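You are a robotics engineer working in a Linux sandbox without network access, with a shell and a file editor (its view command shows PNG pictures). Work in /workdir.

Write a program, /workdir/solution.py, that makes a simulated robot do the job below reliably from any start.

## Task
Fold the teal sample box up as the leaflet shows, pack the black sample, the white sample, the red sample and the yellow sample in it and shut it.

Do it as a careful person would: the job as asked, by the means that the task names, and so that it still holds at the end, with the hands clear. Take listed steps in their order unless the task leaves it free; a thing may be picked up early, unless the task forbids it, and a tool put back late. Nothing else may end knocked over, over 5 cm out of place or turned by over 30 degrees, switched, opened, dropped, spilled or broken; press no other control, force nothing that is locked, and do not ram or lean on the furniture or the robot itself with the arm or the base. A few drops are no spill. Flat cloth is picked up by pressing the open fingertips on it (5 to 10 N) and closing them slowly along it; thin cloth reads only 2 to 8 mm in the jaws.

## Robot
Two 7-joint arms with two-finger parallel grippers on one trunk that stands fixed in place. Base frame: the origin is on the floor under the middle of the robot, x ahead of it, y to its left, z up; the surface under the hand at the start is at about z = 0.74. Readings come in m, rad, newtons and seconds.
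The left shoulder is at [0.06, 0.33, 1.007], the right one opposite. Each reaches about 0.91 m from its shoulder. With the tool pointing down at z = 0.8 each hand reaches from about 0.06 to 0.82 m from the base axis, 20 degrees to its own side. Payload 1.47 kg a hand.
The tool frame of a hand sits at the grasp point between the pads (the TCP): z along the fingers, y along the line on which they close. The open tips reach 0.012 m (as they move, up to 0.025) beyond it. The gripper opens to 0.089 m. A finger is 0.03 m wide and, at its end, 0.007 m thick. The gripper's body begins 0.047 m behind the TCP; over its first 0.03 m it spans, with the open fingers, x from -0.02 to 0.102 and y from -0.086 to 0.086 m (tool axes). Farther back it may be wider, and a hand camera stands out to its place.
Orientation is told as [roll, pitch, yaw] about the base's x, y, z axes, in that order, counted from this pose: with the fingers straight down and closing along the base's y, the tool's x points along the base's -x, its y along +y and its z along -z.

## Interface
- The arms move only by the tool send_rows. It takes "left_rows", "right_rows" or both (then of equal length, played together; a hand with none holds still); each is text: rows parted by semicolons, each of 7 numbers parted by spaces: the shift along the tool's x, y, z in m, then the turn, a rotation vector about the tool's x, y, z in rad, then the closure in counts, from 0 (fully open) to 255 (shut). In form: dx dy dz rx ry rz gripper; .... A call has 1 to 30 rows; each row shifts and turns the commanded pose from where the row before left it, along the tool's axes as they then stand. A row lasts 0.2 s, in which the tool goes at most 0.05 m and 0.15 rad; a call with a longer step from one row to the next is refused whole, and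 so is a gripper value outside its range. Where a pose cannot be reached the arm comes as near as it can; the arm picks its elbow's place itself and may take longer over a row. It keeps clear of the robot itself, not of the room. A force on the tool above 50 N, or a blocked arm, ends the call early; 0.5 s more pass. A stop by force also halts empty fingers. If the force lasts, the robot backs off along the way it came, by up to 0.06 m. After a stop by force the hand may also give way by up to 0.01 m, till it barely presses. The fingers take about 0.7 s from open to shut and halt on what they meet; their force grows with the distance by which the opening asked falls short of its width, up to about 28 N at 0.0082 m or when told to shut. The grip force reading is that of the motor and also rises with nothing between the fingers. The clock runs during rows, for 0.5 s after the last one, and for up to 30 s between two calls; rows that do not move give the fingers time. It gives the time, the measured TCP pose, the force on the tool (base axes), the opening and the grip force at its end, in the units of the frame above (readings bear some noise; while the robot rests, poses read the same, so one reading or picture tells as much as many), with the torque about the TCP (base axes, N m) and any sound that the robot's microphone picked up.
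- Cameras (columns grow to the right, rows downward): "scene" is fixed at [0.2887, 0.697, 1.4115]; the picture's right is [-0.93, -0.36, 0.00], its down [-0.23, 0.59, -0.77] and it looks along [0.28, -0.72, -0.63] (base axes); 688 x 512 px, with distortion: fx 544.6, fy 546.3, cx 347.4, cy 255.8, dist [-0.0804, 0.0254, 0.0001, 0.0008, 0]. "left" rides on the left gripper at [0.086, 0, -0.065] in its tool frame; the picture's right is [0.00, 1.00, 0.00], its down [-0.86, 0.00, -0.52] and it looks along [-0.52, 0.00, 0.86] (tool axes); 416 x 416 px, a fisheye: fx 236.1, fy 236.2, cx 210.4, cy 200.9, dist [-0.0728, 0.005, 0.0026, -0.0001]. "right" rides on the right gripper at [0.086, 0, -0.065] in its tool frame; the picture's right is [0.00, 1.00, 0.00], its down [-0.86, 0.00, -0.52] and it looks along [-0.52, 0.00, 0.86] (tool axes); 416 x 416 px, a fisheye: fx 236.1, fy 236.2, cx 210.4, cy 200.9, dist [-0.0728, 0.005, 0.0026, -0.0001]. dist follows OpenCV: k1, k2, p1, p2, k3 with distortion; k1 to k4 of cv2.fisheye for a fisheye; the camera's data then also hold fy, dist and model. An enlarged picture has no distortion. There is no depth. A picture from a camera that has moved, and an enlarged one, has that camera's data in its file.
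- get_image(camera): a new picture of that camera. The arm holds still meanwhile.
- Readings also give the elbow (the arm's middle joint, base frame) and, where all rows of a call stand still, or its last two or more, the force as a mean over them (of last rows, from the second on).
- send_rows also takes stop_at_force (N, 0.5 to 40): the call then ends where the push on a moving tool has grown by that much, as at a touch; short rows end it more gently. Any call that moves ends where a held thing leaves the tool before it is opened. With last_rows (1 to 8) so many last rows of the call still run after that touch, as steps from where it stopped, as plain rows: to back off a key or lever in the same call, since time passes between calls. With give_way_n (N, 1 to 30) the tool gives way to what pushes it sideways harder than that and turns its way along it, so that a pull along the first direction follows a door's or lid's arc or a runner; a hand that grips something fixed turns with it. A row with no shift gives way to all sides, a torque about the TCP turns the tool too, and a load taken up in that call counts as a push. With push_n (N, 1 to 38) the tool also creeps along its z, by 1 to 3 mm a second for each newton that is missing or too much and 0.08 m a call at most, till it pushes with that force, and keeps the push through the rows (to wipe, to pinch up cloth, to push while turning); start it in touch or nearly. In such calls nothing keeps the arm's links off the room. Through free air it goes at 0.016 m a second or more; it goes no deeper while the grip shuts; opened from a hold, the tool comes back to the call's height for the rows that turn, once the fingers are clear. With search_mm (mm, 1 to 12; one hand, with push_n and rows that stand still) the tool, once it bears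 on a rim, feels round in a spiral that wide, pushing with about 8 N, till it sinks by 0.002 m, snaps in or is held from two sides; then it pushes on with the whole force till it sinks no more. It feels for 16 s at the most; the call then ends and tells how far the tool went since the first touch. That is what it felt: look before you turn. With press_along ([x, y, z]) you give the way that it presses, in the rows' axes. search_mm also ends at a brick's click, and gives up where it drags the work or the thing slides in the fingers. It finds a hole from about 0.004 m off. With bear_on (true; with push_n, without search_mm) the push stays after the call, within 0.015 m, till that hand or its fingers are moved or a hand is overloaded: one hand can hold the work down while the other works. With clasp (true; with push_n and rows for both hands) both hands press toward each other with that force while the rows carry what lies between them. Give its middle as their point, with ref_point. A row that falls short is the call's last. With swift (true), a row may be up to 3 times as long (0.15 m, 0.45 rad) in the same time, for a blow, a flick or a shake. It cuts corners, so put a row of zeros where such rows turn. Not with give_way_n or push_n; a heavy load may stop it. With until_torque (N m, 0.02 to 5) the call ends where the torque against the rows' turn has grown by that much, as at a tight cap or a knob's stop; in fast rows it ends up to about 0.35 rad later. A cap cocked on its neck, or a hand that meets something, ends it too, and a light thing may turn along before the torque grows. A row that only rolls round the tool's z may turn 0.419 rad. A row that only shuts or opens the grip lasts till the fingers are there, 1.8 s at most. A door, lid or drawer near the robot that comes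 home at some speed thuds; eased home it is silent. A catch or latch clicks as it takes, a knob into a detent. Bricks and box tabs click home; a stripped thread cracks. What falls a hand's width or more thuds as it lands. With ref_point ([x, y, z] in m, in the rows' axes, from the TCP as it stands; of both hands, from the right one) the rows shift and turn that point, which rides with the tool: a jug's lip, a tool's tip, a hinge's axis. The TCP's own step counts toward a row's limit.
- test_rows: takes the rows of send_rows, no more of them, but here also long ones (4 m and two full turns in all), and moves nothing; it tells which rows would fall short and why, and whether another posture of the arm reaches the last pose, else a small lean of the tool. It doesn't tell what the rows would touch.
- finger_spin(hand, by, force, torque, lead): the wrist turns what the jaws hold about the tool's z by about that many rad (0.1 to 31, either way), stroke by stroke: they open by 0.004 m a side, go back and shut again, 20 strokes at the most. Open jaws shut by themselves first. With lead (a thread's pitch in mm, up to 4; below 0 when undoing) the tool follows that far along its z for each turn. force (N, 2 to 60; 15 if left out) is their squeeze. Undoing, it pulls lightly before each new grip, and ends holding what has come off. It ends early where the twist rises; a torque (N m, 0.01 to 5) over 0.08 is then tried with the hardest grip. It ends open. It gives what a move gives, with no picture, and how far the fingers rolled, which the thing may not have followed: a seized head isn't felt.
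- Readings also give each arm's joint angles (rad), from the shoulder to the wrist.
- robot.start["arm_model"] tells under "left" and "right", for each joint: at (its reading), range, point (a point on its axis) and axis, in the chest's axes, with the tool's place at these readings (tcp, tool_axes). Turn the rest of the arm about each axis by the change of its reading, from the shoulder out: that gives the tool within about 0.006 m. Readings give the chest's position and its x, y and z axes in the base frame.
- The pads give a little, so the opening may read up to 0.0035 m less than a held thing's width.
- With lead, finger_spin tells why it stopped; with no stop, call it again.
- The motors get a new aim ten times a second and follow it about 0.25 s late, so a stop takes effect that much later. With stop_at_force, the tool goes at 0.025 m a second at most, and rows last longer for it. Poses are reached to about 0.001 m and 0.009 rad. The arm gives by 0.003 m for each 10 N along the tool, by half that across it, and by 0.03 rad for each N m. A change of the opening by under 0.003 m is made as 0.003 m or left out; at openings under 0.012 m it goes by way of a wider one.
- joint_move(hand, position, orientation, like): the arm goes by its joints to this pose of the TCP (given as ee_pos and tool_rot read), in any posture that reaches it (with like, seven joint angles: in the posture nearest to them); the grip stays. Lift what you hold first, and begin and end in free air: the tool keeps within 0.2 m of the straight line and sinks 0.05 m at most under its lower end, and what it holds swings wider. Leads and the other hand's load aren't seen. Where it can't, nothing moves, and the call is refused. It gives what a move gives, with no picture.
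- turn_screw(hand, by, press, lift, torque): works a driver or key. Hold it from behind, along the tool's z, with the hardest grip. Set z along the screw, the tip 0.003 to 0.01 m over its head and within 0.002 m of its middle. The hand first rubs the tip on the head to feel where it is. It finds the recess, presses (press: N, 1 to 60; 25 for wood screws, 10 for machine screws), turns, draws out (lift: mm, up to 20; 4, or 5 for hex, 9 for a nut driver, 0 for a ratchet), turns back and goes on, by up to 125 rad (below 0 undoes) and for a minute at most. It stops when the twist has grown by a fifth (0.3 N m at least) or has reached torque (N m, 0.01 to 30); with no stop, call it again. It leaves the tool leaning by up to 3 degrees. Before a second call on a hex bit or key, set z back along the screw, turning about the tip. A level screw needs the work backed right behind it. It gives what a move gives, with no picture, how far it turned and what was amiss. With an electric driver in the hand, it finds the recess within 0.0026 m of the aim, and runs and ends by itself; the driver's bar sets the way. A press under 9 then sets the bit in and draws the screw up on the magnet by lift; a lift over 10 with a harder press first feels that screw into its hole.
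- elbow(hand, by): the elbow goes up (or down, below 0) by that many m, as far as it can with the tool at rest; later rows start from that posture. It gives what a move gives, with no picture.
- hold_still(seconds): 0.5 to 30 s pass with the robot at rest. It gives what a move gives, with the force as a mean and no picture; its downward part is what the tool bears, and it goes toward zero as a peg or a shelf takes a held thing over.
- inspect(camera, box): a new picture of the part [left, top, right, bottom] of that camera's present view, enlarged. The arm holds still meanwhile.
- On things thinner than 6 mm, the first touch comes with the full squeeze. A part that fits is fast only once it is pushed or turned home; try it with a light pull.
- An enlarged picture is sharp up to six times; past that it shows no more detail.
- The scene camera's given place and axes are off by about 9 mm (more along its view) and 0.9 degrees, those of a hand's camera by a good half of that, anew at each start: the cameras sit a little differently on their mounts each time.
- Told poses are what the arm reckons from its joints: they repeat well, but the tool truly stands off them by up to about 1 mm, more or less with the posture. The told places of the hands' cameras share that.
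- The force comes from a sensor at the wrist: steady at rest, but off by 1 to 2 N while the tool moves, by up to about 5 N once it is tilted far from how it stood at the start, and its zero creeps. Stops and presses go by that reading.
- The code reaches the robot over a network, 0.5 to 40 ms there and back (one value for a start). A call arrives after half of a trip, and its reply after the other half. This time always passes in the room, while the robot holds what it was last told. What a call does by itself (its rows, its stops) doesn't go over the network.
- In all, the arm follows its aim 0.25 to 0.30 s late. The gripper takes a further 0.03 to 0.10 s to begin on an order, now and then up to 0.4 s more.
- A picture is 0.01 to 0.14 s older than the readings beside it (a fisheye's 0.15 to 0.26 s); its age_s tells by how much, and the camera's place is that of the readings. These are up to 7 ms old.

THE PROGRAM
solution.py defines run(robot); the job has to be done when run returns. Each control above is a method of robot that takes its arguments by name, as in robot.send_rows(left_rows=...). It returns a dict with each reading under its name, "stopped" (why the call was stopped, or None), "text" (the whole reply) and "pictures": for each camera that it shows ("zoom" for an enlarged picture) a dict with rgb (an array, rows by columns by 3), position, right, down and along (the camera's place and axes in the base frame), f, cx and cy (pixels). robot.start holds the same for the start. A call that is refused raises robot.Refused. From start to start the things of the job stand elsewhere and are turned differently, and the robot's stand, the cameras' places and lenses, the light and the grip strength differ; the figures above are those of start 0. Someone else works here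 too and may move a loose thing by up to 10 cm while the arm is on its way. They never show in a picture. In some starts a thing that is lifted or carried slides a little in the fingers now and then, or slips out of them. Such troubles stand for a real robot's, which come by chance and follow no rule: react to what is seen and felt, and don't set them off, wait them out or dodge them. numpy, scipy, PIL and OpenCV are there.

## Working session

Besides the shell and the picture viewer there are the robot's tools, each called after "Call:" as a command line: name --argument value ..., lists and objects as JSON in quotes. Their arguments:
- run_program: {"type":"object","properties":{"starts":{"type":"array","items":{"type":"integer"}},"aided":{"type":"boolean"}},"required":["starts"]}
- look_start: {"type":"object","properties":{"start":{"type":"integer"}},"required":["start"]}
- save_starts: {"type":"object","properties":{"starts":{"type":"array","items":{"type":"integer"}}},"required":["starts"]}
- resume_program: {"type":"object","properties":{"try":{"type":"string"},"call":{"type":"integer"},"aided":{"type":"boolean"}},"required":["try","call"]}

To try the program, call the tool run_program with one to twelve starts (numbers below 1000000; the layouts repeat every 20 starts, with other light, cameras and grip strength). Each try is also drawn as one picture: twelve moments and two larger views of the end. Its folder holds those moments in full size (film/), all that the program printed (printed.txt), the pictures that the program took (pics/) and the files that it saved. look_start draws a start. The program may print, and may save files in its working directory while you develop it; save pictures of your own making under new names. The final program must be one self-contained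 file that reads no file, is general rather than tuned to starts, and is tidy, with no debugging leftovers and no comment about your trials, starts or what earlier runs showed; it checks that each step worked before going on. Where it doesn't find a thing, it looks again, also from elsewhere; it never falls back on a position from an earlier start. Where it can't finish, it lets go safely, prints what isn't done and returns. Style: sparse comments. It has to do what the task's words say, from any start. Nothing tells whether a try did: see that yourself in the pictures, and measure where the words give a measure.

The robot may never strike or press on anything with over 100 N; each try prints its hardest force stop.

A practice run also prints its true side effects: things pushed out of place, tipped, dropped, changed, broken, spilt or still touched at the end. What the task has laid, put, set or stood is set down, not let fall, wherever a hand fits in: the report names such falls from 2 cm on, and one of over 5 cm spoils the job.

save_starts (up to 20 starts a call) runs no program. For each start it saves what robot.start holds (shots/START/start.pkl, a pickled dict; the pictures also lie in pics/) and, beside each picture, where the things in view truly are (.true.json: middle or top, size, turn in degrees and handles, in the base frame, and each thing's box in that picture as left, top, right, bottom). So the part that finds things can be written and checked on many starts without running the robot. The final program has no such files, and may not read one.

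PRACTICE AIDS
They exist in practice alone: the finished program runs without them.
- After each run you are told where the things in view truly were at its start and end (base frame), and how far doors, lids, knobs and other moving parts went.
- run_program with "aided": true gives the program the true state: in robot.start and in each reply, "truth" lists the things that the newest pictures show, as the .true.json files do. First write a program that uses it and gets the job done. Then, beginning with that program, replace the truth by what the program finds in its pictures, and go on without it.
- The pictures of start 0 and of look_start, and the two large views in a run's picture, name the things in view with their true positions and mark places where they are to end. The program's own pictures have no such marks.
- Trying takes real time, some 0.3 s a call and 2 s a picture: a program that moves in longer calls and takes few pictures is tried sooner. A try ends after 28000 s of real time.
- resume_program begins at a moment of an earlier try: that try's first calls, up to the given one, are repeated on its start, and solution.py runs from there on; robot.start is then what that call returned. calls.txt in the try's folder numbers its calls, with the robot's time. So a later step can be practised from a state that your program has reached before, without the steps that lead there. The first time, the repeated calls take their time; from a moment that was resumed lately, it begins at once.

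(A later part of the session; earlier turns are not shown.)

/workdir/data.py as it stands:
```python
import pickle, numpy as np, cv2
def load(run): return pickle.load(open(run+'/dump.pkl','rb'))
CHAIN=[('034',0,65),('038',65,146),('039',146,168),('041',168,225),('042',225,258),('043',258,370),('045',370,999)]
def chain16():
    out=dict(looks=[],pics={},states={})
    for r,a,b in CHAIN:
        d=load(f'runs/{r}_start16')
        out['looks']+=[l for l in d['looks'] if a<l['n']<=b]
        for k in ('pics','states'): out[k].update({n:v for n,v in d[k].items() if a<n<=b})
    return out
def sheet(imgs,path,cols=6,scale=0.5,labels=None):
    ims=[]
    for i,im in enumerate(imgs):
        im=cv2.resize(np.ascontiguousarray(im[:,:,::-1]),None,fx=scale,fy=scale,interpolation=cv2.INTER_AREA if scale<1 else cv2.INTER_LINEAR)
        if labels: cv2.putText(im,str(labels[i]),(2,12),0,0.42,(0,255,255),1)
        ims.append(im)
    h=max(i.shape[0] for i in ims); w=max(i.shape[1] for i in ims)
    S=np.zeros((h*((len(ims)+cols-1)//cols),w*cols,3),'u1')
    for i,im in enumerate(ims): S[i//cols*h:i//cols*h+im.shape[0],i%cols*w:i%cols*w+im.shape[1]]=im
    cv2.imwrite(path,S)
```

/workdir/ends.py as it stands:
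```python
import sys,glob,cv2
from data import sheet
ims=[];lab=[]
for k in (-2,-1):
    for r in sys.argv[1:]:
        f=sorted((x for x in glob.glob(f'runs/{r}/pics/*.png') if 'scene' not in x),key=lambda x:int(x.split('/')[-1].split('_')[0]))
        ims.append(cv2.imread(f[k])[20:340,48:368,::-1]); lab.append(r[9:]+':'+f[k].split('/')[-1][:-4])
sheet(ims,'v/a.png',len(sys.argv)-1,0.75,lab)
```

View /workdir/v/a.png

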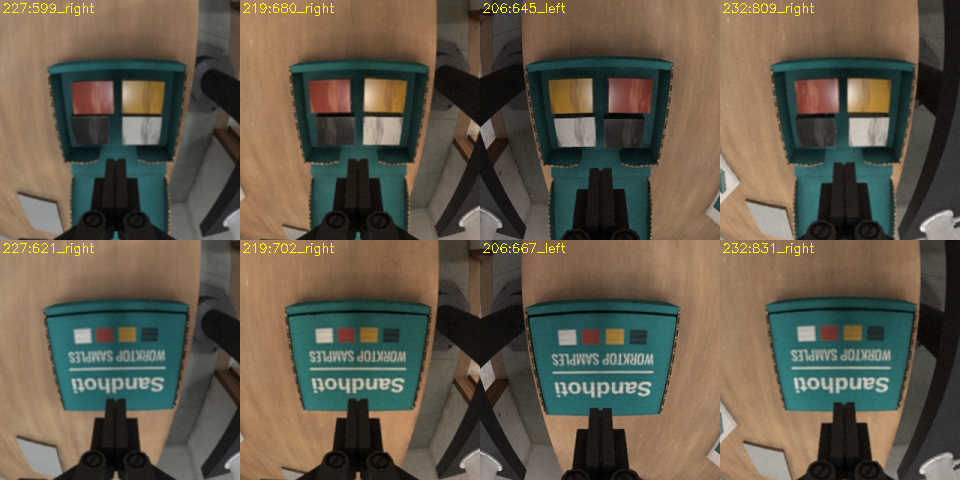

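View /workdir/runs/076_start227/film.png

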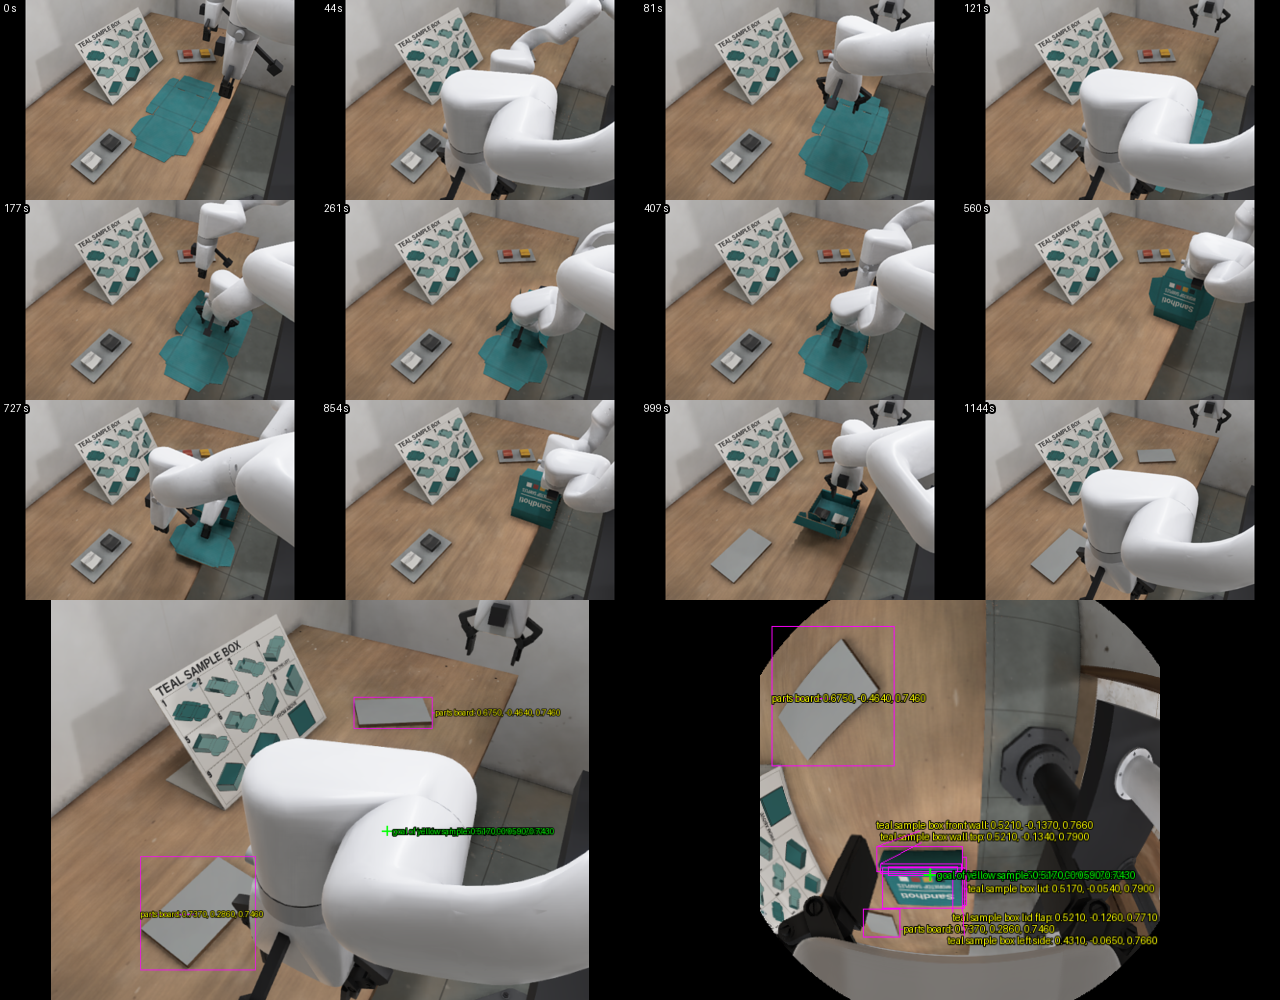

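Call:
run_program --starts '[208,211,217,218,203,220]'

```text
start 208: the program ran to its end; ended at 1133 s after 566 calls; force stops 0; side effects: none; picture: runs/077_start208/film.png
truly, at the start (base frame, m): teal sample box middle [0.586, -0.149, 0.741], turned -13.0 degrees; black sample middle [0.527, 0.264, 0.761], turned -57.0 degrees; teal sample box inside top [0.586, -0.148, 0.743], turned -13.0 degrees; white sample middle [0.608, 0.316, 0.761], turned -57.0 degrees; red sample middle [0.787, -0.43, 0.761], turned 132.0 degrees; yellow sample middle [0.715, -0.495, 0.761], turned 132.0 degrees; teal sample box left lid wing middle [0.531, 0.067, 0.741], turned to 0.0 degrees (shut 90.0, open 0.0); teal sample box left back ear middle [0.5, -0.027, 0.741], turned to 0.0 degrees (shut 90.0, open 0.0); teal sample box lid middle [0.629, 0.042, 0.741], turned to 0.0 degrees (shut 90.0, open 0.0); teal sample box lid flap middle [0.648, 0.131, 0.741], turned to 0.0 degrees (shut 90.0, open 0.0); parts board middle [0.568, 0.29, 0.746], turned -57.0 degrees; teal sample box back wall middle [0.608, -0.051, 0.741], turned to -0.0 degrees (shut 90.0, open 0.0); teal sample box left side middle [0.478, -0.125, 0.741], turned to 0.0 degrees (shut 90.0, open 0.0); teal sample box right lid wing middle [0.727, 0.024, 0.741], turned to 0.0 degrees (shut 90.0, open 0.0); teal sample box right back ear middle [0.716, -0.075, 0.741], turned to 0.0 degrees (shut 90.0, open 0.0); teal sample box left front ear middle [0.456, -0.225, 0.741], turned to -0.0 degrees (shut 90.0, open 0.0)
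truly, at the end (base frame, m): teal sample box middle [0.517, -0.129, 0.741], turned 0.0 degrees; black sample middle [0.557, -0.094, 0.752], turned -179.0 degrees; teal sample box inside top [0.517, -0.128, 0.743], turned 0.0 degrees; white sample middle [0.481, -0.094, 0.752], turned -180.0 degrees; teal sample box wall top middle [0.517, -0.203, 0.79], turned to 87.8 degrees (shut 90.0, open 0.0); parts board middle [0.568, 0.29, 0.746], turned -57.0 degrees; teal sample box front wall middle [0.518, -0.206, 0.766], turned to 89.4 degrees (shut 90.0, open 0.0); teal sample box lid flap middle [0.517, -0.195, 0.771], turned to 88.3 degrees (shut 90.0, open 0.0); teal sample box inner wall middle [0.517, -0.199, 0.766], turned to 91.4 degrees (shut 90.0, open 0.0); teal sample box lid middle [0.517, -0.123, 0.79], turned to 91.4 degrees (shut 90.0, open 0.0); teal sample box left lid wing middle [0.437, -0.126, 0.772], turned to 94.9 degrees (shut 90.0, open 0.0); teal sample box left side middle [0.43, -0.13, 0.766], turned to 89.1 degrees (shut 90.0, open 0.0); teal sample box right lid wing middle [0.597, -0.126, 0.772], turned to 96.4 degrees (shut 90.0, open 0.0); teal sample box right side middle [0.604, -0.129, 0.766], turned to 89.6 degrees (shut 90.0, open 0.0); parts board middle [0.753, -0.465, 0.746], turned 131.0 degrees; teal sample box left back ear middle [0.457, -0.056, 0.766], turned to 89.4 degrees (shut 90.0, open 0.0)
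truly, parts that move: teal sample box left lid wing turns from 90 (shut) to 0 (open) degrees: 0 at the start, 0 to 159.1 on the way, 94.9 at the end; teal sample box left back ear turns from 90 (shut) to 0 (open) degrees: 0 at the start, -35.3 to 156.6 on the way, 89.4 at the end; teal sample box lid turns from 90 (shut) to 0 (open) degrees: 0 at the start, -0.1 to 91.4 on the way, 91.4 at the end; teal sample box lid flap turns from 90 (shut) to 0 (open) degrees: 0 at the start, 0 to 105.3 on the way, 88.3 at the end; teal sample box back wall turns from 90 (shut) to 0 (open) degrees: -0 at the start, -0.1 to 90.5 on the way, 88 at the end; teal sample box left side turns from 90 (shut) to 0 (open) degrees: 0 at the start, 0 to 148.3 on the way, 89.1 at the end; teal sample box right lid wing turns from 90 (shut) to 0 (open) degrees: 0 at the start, 0 to 161 on the way, 96.4 at the end; teal sample box right back ear turns from 90 (shut) to 0 (open) degrees: 0 at the start, -41.2 to 155.8 on the way, 89.4 at the end
The box is folded, packed and shut.

start 211: the program ran to its end; ended at 1362 s after 699 calls; force stops 0; side effects: none; picture: runs/077_start211/film.png
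truly, at the start (base frame, m): teal sample box middle [0.444, 0.036, 0.741], turned 13.0 degrees; black sample middle [0.571, 0.505, 0.761], turned -112.0 degrees; teal sample box inside top [0.444, 0.037, 0.743], turned 13.0 degrees; white sample middle [0.66, 0.47, 0.761], turned -112.0 degrees; red sample middle [0.509, -0.337, 0.761], turned 119.0 degrees; yellow sample middle [0.425, -0.383, 0.761], turned 119.0 degrees; teal sample box inner wall middle [0.479, -0.116, 0.741], turned to 0.0 degrees (shut 90.0, open 0.0); teal sample box wall top middle [0.473, -0.089, 0.741], turned to -0.0 degrees (shut 90.0, open 0.0); teal sample box front wall middle [0.467, -0.063, 0.741], turned to -0.0 degrees (shut 90.0, open 0.0); teal sample box left front ear middle [0.36, -0.089, 0.741], turned to -0.0 degrees (shut 90.0, open 0.0); teal sample box right front ear middle [0.575, -0.039, 0.741], turned to -0.0 degrees (shut 90.0, open 0.0); teal sample box left side middle [0.336, 0.011, 0.741], turned to 0.0 degrees (shut 90.0, open 0.0); teal sample box lid middle [0.4, 0.227, 0.741], turned to 0.0 degrees (shut 90.0, open 0.0); teal sample box lid flap middle [0.38, 0.315, 0.741], turned to 0.0 degrees (shut 90.0, open 0.0); teal sample box left lid wing middle [0.302, 0.207, 0.741], turned to 0.0 degrees (shut 90.0, open 0.0); teal sample box right lid wing middle [0.497, 0.252, 0.741], turned to 0.0 degrees (shut 90.0, open 0.0)
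truly, at the end (base frame, m): teal sample box middle [0.414, -0.059, 0.741], turned -1.0 degrees; black sample middle [0.453, -0.031, 0.752], turned -1.0 degrees; teal sample box inside top [0.414, -0.057, 0.743], turned -1.0 degrees; white sample middle [0.374, -0.029, 0.752], turned 0.0 degrees; parts board middle [0.467, -0.36, 0.746], turned 119.0 degrees; parts board middle [0.616, 0.487, 0.746], turned -112.0 degrees; teal sample box wall top middle [0.413, -0.132, 0.79], turned to 85.9 degrees (shut 90.0, open 0.0); teal sample box front wall middle [0.413, -0.135, 0.766], turned to 89.4 degrees (shut 90.0, open 0.0); teal sample box inner wall middle [0.413, -0.128, 0.766], turned to 93.2 degrees (shut 90.0, open 0.0); teal sample box lid flap middle [0.413, -0.124, 0.77], turned to 87.1 degrees (shut 90.0, open 0.0); teal sample box lid middle [0.414, -0.051, 0.79], turned to 92.5 degrees (shut 90.0, open 0.0); teal sample box right lid wing middle [0.494, -0.055, 0.771], turned to 95.5 degrees (shut 90.0, open 0.0); teal sample box right side middle [0.5, -0.059, 0.766], turned to 89.4 degrees (shut 90.0, open 0.0); teal sample box left lid wing middle [0.333, -0.054, 0.771], turned to 93.2 degrees (shut 90.0, open 0.0); teal sample box left side middle [0.327, -0.058, 0.766], turned to 89.2 degrees (shut 90.0, open 0.0)
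truly, parts that move: teal sample box inner wall turns from 90 (shut) to 0 (open) degrees: 0 at the start, 0 to 109 on the way, 93.2 at the end; teal sample box wall top turns from 90 (shut) to 0 (open) degrees: -0 at the start, -0 to 97.9 on the way, 85.9 at the end; teal sample box front wall turns from 90 (shut) to 0 (open) degrees: -0 at the start, -0 to 90.8 on the way, 89.4 at the end; teal sample box left front ear turns from 90 (shut) to 0 (open) degrees: -0 at the start, -30.2 to 158.3 on the way, 89.6 at the end; teal sample box right front ear turns from 90 (shut) to 0 (open) degrees: -0 at the start, -33.5 to 155.7 on the way, 89.6 at the end; teal sample box left side turns from 90 (shut) to 0 (open) degrees: 0 at the start, 0 to 147.2 on the way, 89.2 at the end; teal sample box lid turns from 90 (shut) to 0 (open) degrees: 0 at the start, 0 to 92.5 on the way, 92.5 at the end; teal sample box lid flap turns from 90 (shut) to 0 (open) degrees: 0 at the start, 0 to 104.8 on the way, 87.1 at the end
The box is folded, packed and shut.

start 217: the program ran to its end; ended at 1370 s after 707 calls; force stops 0; side effects: none; picture: runs/077_start217/film.png
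truly, at the start (base frame, m): teal sample box middle [0.54, -0.052, 0.741], turned 9.0 degrees; black sample middle [0.655, 0.442, 0.761], turned 114.0 degrees; teal sample box inside top [0.54, -0.05, 0.743], turned 9.0 degrees; white sample middle [0.568, 0.402, 0.761], turned 114.0 degrees; red sample middle [0.521, -0.339, 0.761], turned -108.0 degrees; yellow sample middle [0.612, -0.368, 0.761], turned -108.0 degrees; teal sample box lid flap middle [0.495, 0.232, 0.741], turned to 0.0 degrees (shut 90.0, open 0.0); teal sample box left front ear middle [0.447, -0.17, 0.741], turned to -0.0 degrees (shut 90.0, open 0.0); teal sample box lid middle [0.509, 0.142, 0.741], turned to 0.0 degrees (shut 90.0, open 0.0); teal sample box left side middle [0.431, -0.069, 0.741], turned to 0.0 degrees (shut 90.0, open 0.0); teal sample box left lid wing middle [0.409, 0.129, 0.741], turned to 0.0 degrees (shut 90.0, open 0.0); teal sample box front wall middle [0.556, -0.151, 0.741], turned to -0.0 degrees (shut 90.0, open 0.0); teal sample box wall top middle [0.56, -0.178, 0.741], turned to -0.0 degrees (shut 90.0, open 0.0); teal sample box right lid wing middle [0.608, 0.161, 0.741], turned to 0.0 degrees (shut 90.0, open 0.0); teal sample box inner wall middle [0.565, -0.205, 0.741], turned to 0.0 degrees (shut 90.0, open 0.0); teal sample box back wall middle [0.524, 0.048, 0.741], turned to -0.0 degrees (shut 90.0, open 0.0)
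truly, at the end (base frame, m): teal sample box middle [0.415, -0.061, 0.741], turned 0.0 degrees; black sample middle [0.456, -0.03, 0.752], turned -1.0 degrees; teal sample box inside top [0.415, -0.059, 0.743], turned 0.0 degrees; white sample middle [0.375, -0.028, 0.752], turned 0.0 degrees; parts board middle [0.567, -0.353, 0.746], turned -108.0 degrees; parts board middle [0.612, 0.422, 0.746], turned 114.0 degrees; teal sample box wall top middle [0.415, -0.134, 0.79], turned to 90.0 degrees (shut 90.0, open 0.0); teal sample box front wall middle [0.415, -0.138, 0.766], turned to 89.4 degrees (shut 90.0, open 0.0); teal sample box inner wall middle [0.415, -0.131, 0.766], turned to 89.2 degrees (shut 90.0, open 0.0); teal sample box lid flap middle [0.415, -0.126, 0.77], turned to 87.0 degrees (shut 90.0, open 0.0); teal sample box lid middle [0.415, -0.054, 0.789], turned to 92.6 degrees (shut 90.0, open 0.0); teal sample box right lid wing middle [0.495, -0.057, 0.771], turned to 95.6 degrees (shut 90.0, open 0.0); teal sample box right side middle [0.502, -0.061, 0.766], turned to 89.8 degrees (shut 90.0, open 0.0); teal sample box left lid wing middle [0.335, -0.056, 0.771], turned to 94.2 degrees (shut 90.0, open 0.0); teal sample box left side middle [0.328, -0.06, 0.766], turned to 89.2 degrees (shut 90.0, open 0.0)
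truly, parts that move: teal sample box lid flap turns from 90 (shut) to 0 (open) degrees: 0 at the start, 0 to 111.2 on the way, 87 at the end; teal sample box left front ear turns from 90 (shut) to 0 (open) degrees: -0 at the start, -27.9 to 156.3 on the way, 89.6 at the end; teal sample box lid turns from 90 (shut) to 0 (open) degrees: 0 at the start, 0 to 92.6 on the way, 92.6 at the end; teal sample box left side turns from 90 (shut) to 0 (open) degrees: 0 at the start, 0 to 146.6 on the way, 89.2 at the end; teal sample box left lid wing turns from 90 (shut) to 0 (open) degrees: 0 at the start, 0 to 157.5 on the way, 94.2 at the end; teal sample box front wall turns from 90 (shut) to 0 (open) degrees: -0 at the start, -0 to 90.7 on the way, 89.4 at the end; teal sample box wall top turns from 90 (shut) to 0 (open) degrees: -0 at the start, -0 to 97.6 on the way, 90 at the end; teal sample box right lid wing turns from 90 (shut) to 0 (open) degrees: 0 at the start, 0 to 163.1 on the way, 95.6 at the end
The box is folded, packed and shut.

start 218: the program ran to its end; ended at 1139 s after 563 calls; force stops 0; side effects: none; picture: runs/077_start218/film.png
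truly, at the start (base frame, m): teal sample box middle [0.634, -0.068, 0.741], turned 12.0 degrees; black sample middle [0.789, 0.488, 0.761], turned 129.0 degrees; teal sample box inside top [0.633, -0.067, 0.743], turned 12.0 degrees; white sample middle [0.714, 0.428, 0.761], turned 129.0 degrees; red sample middle [0.694, -0.392, 0.761], turned -63.0 degrees; yellow sample middle [0.78, -0.348, 0.761], turned -63.0 degrees; teal sample box left front ear middle [0.547, -0.191, 0.741], turned to -0.0 degrees (shut 90.0, open 0.0); teal sample box inner wall middle [0.666, -0.22, 0.741], turned to 0.0 degrees (shut 90.0, open 0.0); teal sample box wall top middle [0.66, -0.194, 0.741], turned to -0.0 degrees (shut 90.0, open 0.0); teal sample box front wall middle [0.655, -0.167, 0.741], turned to -0.0 degrees (shut 90.0, open 0.0); teal sample box left side middle [0.526, -0.091, 0.741], turned to 0.0 degrees (shut 90.0, open 0.0); parts board middle [0.737, -0.37, 0.746], turned -63.0 degrees; teal sample box left lid wing middle [0.494, 0.106, 0.741], turned to 0.0 degrees (shut 90.0, open 0.0); teal sample box right front ear middle [0.763, -0.146, 0.741], turned to -0.0 degrees (shut 90.0, open 0.0); teal sample box lid flap middle [0.574, 0.213, 0.741], turned to 0.0 degrees (shut 90.0, open 0.0); teal sample box lid middle [0.593, 0.124, 0.741], turned to 0.0 degrees (shut 90.0, open 0.0)
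truly, at the end (base frame, m): teal sample box middle [0.504, -0.071, 0.741], turned 3.0 degrees; black sample middle [0.536, -0.035, 0.752], turned 4.0 degrees; teal sample box inside top [0.504, -0.069, 0.743], turned 3.0 degrees; white sample middle [0.463, -0.04, 0.752], turned 4.0 degrees; teal sample box wall top middle [0.508, -0.144, 0.79], turned to 87.3 degrees (shut 90.0, open 0.0); teal sample box front wall middle [0.508, -0.148, 0.766], turned to 89.4 degrees (shut 90.0, open 0.0); teal sample box inner wall middle [0.508, -0.141, 0.766], turned to 91.8 degrees (shut 90.0, open 0.0); teal sample box lid flap middle [0.507, -0.136, 0.771], turned to 87.3 degrees (shut 90.0, open 0.0); parts board middle [0.737, -0.37, 0.746], turned -63.0 degrees; teal sample box left lid wing middle [0.423, -0.071, 0.772], turned to 94.1 degrees (shut 90.0, open 0.0); teal sample box left side middle [0.417, -0.076, 0.766], turned to 89.2 degrees (shut 90.0, open 0.0); teal sample box lid middle [0.503, -0.064, 0.79], turned to 92.2 degrees (shut 90.0, open 0.0); parts board middle [0.752, 0.458, 0.746], turned 129.0 degrees; teal sample box right lid wing middle [0.584, -0.062, 0.772], turned to 94.4 degrees (shut 90.0, open 0.0); teal sample box right side middle [0.59, -0.066, 0.766], turned to 90.2 degrees (shut 90.0, open 0.0)
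truly, parts that move: teal sample box left front ear turns from 90 (shut) to 0 (open) degrees: -0 at the start, -35 to 156.1 on the way, 89.6 at the end; teal sample box inner wall turns from 90 (shut) to 0 (open) degrees: 0 at the start, 0 to 109.4 on the way, 91.8 at the end; teal sample box wall top turns from 90 (shut) to 0 (open) degrees: -0 at the start, -0 to 98.3 on the way, 87.3 at the end; teal sample box front wall turns from 90 (shut) to 0 (open) degrees: -0 at the start, -0 to 90.7 on the way, 89.4 at the end; teal sample box left side turns from 90 (shut) to 0 (open) degrees: 0 at the start, 0 to 148.2 on the way, 89.2 at the end; teal sample box left lid wing turns from 90 (shut) to 0 (open) degrees: 0 at the start, 0 to 157.4 on the way, 94.1 at the end; teal sample box right front ear turns from 90 (shut) to 0 (open) degrees: -0 at the start, -48 to 155.2 on the way, 89.6 at the end; teal sample box lid flap turns from 90 (shut) to 0 (open) degrees: 0 at the start, 0 to 108.7 on the way, 87.3 at the end
The box is folded, packed and shut.

start 203: the program ran to its end; ended at 1232 s after 632 calls; force stops 0; side effects: none; picture: runs/077_start203/film.png
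truly, at the start (base frame, m): teal sample box middle [0.577, 0.066, 0.741], turned 4.0 degrees; black sample middle [0.708, 0.544, 0.761], turned 120.0 degrees; teal sample box inside top [0.577, 0.067, 0.743], turned 4.0 degrees; white sample middle [0.625, 0.496, 0.761], turned 120.0 degrees; red sample middle [0.632, -0.313, 0.761], turned -101.0 degrees; yellow sample middle [0.726, -0.332, 0.761], turned -101.0 degrees; teal sample box left front ear middle [0.475, -0.045, 0.741], turned to -0.0 degrees (shut 90.0, open 0.0); teal sample box left lid wing middle [0.462, 0.257, 0.741], turned to 0.0 degrees (shut 90.0, open 0.0); teal sample box lid flap middle [0.555, 0.352, 0.741], turned to 0.0 degrees (shut 90.0, open 0.0); teal sample box lid middle [0.562, 0.261, 0.741], turned to 0.0 degrees (shut 90.0, open 0.0); teal sample box inner wall middle [0.589, -0.089, 0.741], turned to 0.0 degrees (shut 90.0, open 0.0); teal sample box wall top middle [0.587, -0.062, 0.741], turned to -0.0 degrees (shut 90.0, open 0.0); teal sample box front wall middle [0.585, -0.035, 0.741], turned to -0.0 degrees (shut 90.0, open 0.0); teal sample box left side middle [0.467, 0.057, 0.741], turned to 0.0 degrees (shut 90.0, open 0.0); teal sample box left back ear middle [0.459, 0.157, 0.741], turned to 0.0 degrees (shut 90.0, open 0.0); teal sample box back wall middle [0.569, 0.166, 0.741], turned to -0.0 degrees (shut 90.0, open 0.0)
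truly, at the end (base frame, m): teal sample box middle [0.517, -0.06, 0.741], turned 2.0 degrees; black sample middle [0.555, -0.024, 0.752], turned 3.0 degrees; teal sample box inside top [0.517, -0.058, 0.743], turned 2.0 degrees; white sample middle [0.476, -0.029, 0.752], turned 2.0 degrees; teal sample box wall top middle [0.519, -0.133, 0.79], turned to 86.0 degrees (shut 90.0, open 0.0); parts board middle [0.679, -0.322, 0.746], turned -101.0 degrees; parts board middle [0.667, 0.52, 0.746], turned 120.0 degrees; teal sample box front wall middle [0.52, -0.137, 0.766], turned to 89.4 degrees (shut 90.0, open 0.0); teal sample box lid flap middle [0.519, -0.126, 0.772], turned to 89.1 degrees (shut 90.0, open 0.0); teal sample box inner wall middle [0.519, -0.13, 0.766], turned to 93.1 degrees (shut 90.0, open 0.0); teal sample box left lid wing middle [0.435, -0.06, 0.772], turned to 92.6 degrees (shut 90.0, open 0.0); teal sample box left side middle [0.43, -0.063, 0.766], turned to 89.1 degrees (shut 90.0, open 0.0); teal sample box lid middle [0.516, -0.054, 0.791], turned to 90.6 degrees (shut 90.0, open 0.0); teal sample box right lid wing middle [0.597, -0.054, 0.772], turned to 95.7 degrees (shut 90.0, open 0.0)
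truly, parts that move: teal sample box left front ear turns from 90 (shut) to 0 (open) degrees: -0 at the start, -27.9 to 155.5 on the way, 89.6 at the end; teal sample box left lid wing turns from 90 (shut) to 0 (open) degrees: 0 at the start, 0 to 156.4 on the way, 92.6 at the end; teal sample box lid flap turns from 90 (shut) to 0 (open) degrees: 0 at the start, 0 to 105 on the way, 89.1 at the end; teal sample box lid turns from 90 (shut) to 0 (open) degrees: 0 at the start, 0 to 90.6 on the way, 90.6 at the end; teal sample box inner wall turns from 90 (shut) to 0 (open) degrees: 0 at the start, 0 to 105.4 on the way, 93.1 at the end; teal sample box wall top turns from 90 (shut) to 0 (open) degrees: -0 at the start, -0 to 97.4 on the way, 86 at the end; teal sample box front wall turns from 90 (shut) to 0 (open) degrees: -0 at the start, -0 to 90.8 on the way, 89.4 at the end; teal sample box left side turns from 90 (shut) to 0 (open) degrees: 0 at the start, 0 to 146.3 on the way, 89.1 at the end
The box is folded, packed and shut.

start 220: the program ran to its end; ended at 1142 s after 578 calls; force stops 0; side effects: none; picture: runs/077_start220/film.png
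truly, at the start (base frame, m): teal sample box middle [0.625, -0.105, 0.741], turned 11.0 degrees; black sample middle [0.61, 0.351, 0.761], turned -93.0 degrees; teal sample box inside top [0.624, -0.103, 0.743], turned 11.0 degrees; white sample middle [0.705, 0.346, 0.761], turned -93.0 degrees; red sample middle [0.564, -0.443, 0.761], turned 68.0 degrees; yellow sample middle [0.475, -0.408, 0.761], turned 68.0 degrees; teal sample box left lid wing middle [0.489, 0.072, 0.741], turned to 0.0 degrees (shut 90.0, open 0.0); teal sample box lid flap middle [0.57, 0.177, 0.741], turned to 0.0 degrees (shut 90.0, open 0.0); teal sample box left front ear middle [0.536, -0.227, 0.741], turned to -0.0 degrees (shut 90.0, open 0.0); teal sample box left side middle [0.516, -0.126, 0.741], turned to 0.0 degrees (shut 90.0, open 0.0); teal sample box lid middle [0.588, 0.088, 0.741], turned to 0.0 degrees (shut 90.0, open 0.0); teal sample box left back ear middle [0.497, -0.028, 0.741], turned to 0.0 degrees (shut 90.0, open 0.0); teal sample box back wall middle [0.606, -0.006, 0.741], turned to -0.0 degrees (shut 90.0, open 0.0); teal sample box front wall middle [0.644, -0.204, 0.741], turned to -0.0 degrees (shut 90.0, open 0.0); teal sample box right lid wing middle [0.685, 0.11, 0.741], turned to 0.0 degrees (shut 90.0, open 0.0); teal sample box wall top middle [0.649, -0.231, 0.741], turned to -0.0 degrees (shut 90.0, open 0.0)
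truly, at the end (base frame, m): teal sample box middle [0.465, -0.062, 0.741], turned 0.0 degrees; black sample middle [0.499, -0.03, 0.752], turned 180.0 degrees; teal sample box inside top [0.465, -0.06, 0.743], turned 0.0 degrees; white sample middle [0.426, -0.03, 0.752], turned 180.0 degrees; parts board middle [0.519, -0.426, 0.746], turned 68.0 degrees; teal sample box wall top middle [0.465, -0.135, 0.79], turned to 85.4 degrees (shut 90.0, open 0.0); parts board middle [0.657, 0.348, 0.746], turned -93.0 degrees; teal sample box front wall middle [0.465, -0.138, 0.766], turned to 89.4 degrees (shut 90.0, open 0.0); teal sample box inner wall middle [0.465, -0.131, 0.766], turned to 93.8 degrees (shut 90.0, open 0.0); teal sample box lid flap middle [0.465, -0.127, 0.771], turned to 87.3 degrees (shut 90.0, open 0.0); teal sample box lid middle [0.465, -0.054, 0.79], turned to 92.3 degrees (shut 90.0, open 0.0); teal sample box left lid wing middle [0.384, -0.057, 0.772], turned to 92.9 degrees (shut 90.0, open 0.0); teal sample box left side middle [0.378, -0.061, 0.766], turned to 89.3 degrees (shut 90.0, open 0.0); teal sample box right lid wing middle [0.546, -0.058, 0.772], turned to 94.0 degrees (shut 90.0, open 0.0); teal sample box right side middle [0.552, -0.062, 0.766], turned to 89.4 degrees (shut 90.0, open 0.0)
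truly, parts that move: teal sample box left lid wing turns from 90 (shut) to 0 (open) degrees: 0 at the start, 0 to 155.5 on the way, 92.9 at the end; teal sample box lid flap turns from 90 (shut) to 0 (open) degrees: 0 at the start, 0 to 106.9 on the way, 87.3 at the end; teal sample box left front ear turns from 90 (shut) to 0 (open) degrees: -0 at the start, -30.6 to 155.9 on the way, 89.6 at the end; teal sample box left side turns from 90 (shut) to 0 (open) degrees: 0 at the start, 0 to 147.3 on the way, 89.3 at the end; teal sample box lid turns from 90 (shut) to 0 (open) degrees: 0 at the start, -0.1 to 92.3 on the way, 92.3 at the end; teal sample box left back ear turns from 90 (shut) to 0 (open) degrees: 0 at the start, -30.5 to 156.2 on the way, 89.4 at the end; teal sample box back wall turns from 90 (shut) to 0 (open) degrees: -0 at the start, -0 to 90.5 on the way, 87.3 at the end; teal sample box front wall turns from 90 (shut) to 0 (open) degrees: -0 at the start, -0 to 90.7 on the way, 89.4 at the end
The box is folded, packed and shut.
```

```bash
cd /workdir; cmp solution.py final_v4.py && echo "solution = v4"; python3 ends.py 077_start208 077_start211 077_start217 077_start218 077_start203 077_start220; for s in 208 211 217 218 203 220; do echo $s $(cat runs/077_start$s/printed.txt); done
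```

```text
solution = v4
208 The box is folded, packed and shut.
211 The box is folded, packed and shut.
217 The box is folded, packed and shut.
218 The box is folded, packed and shut.
203 The box is folded, packed and shut.
220 The box is folded, packed and shut.
```

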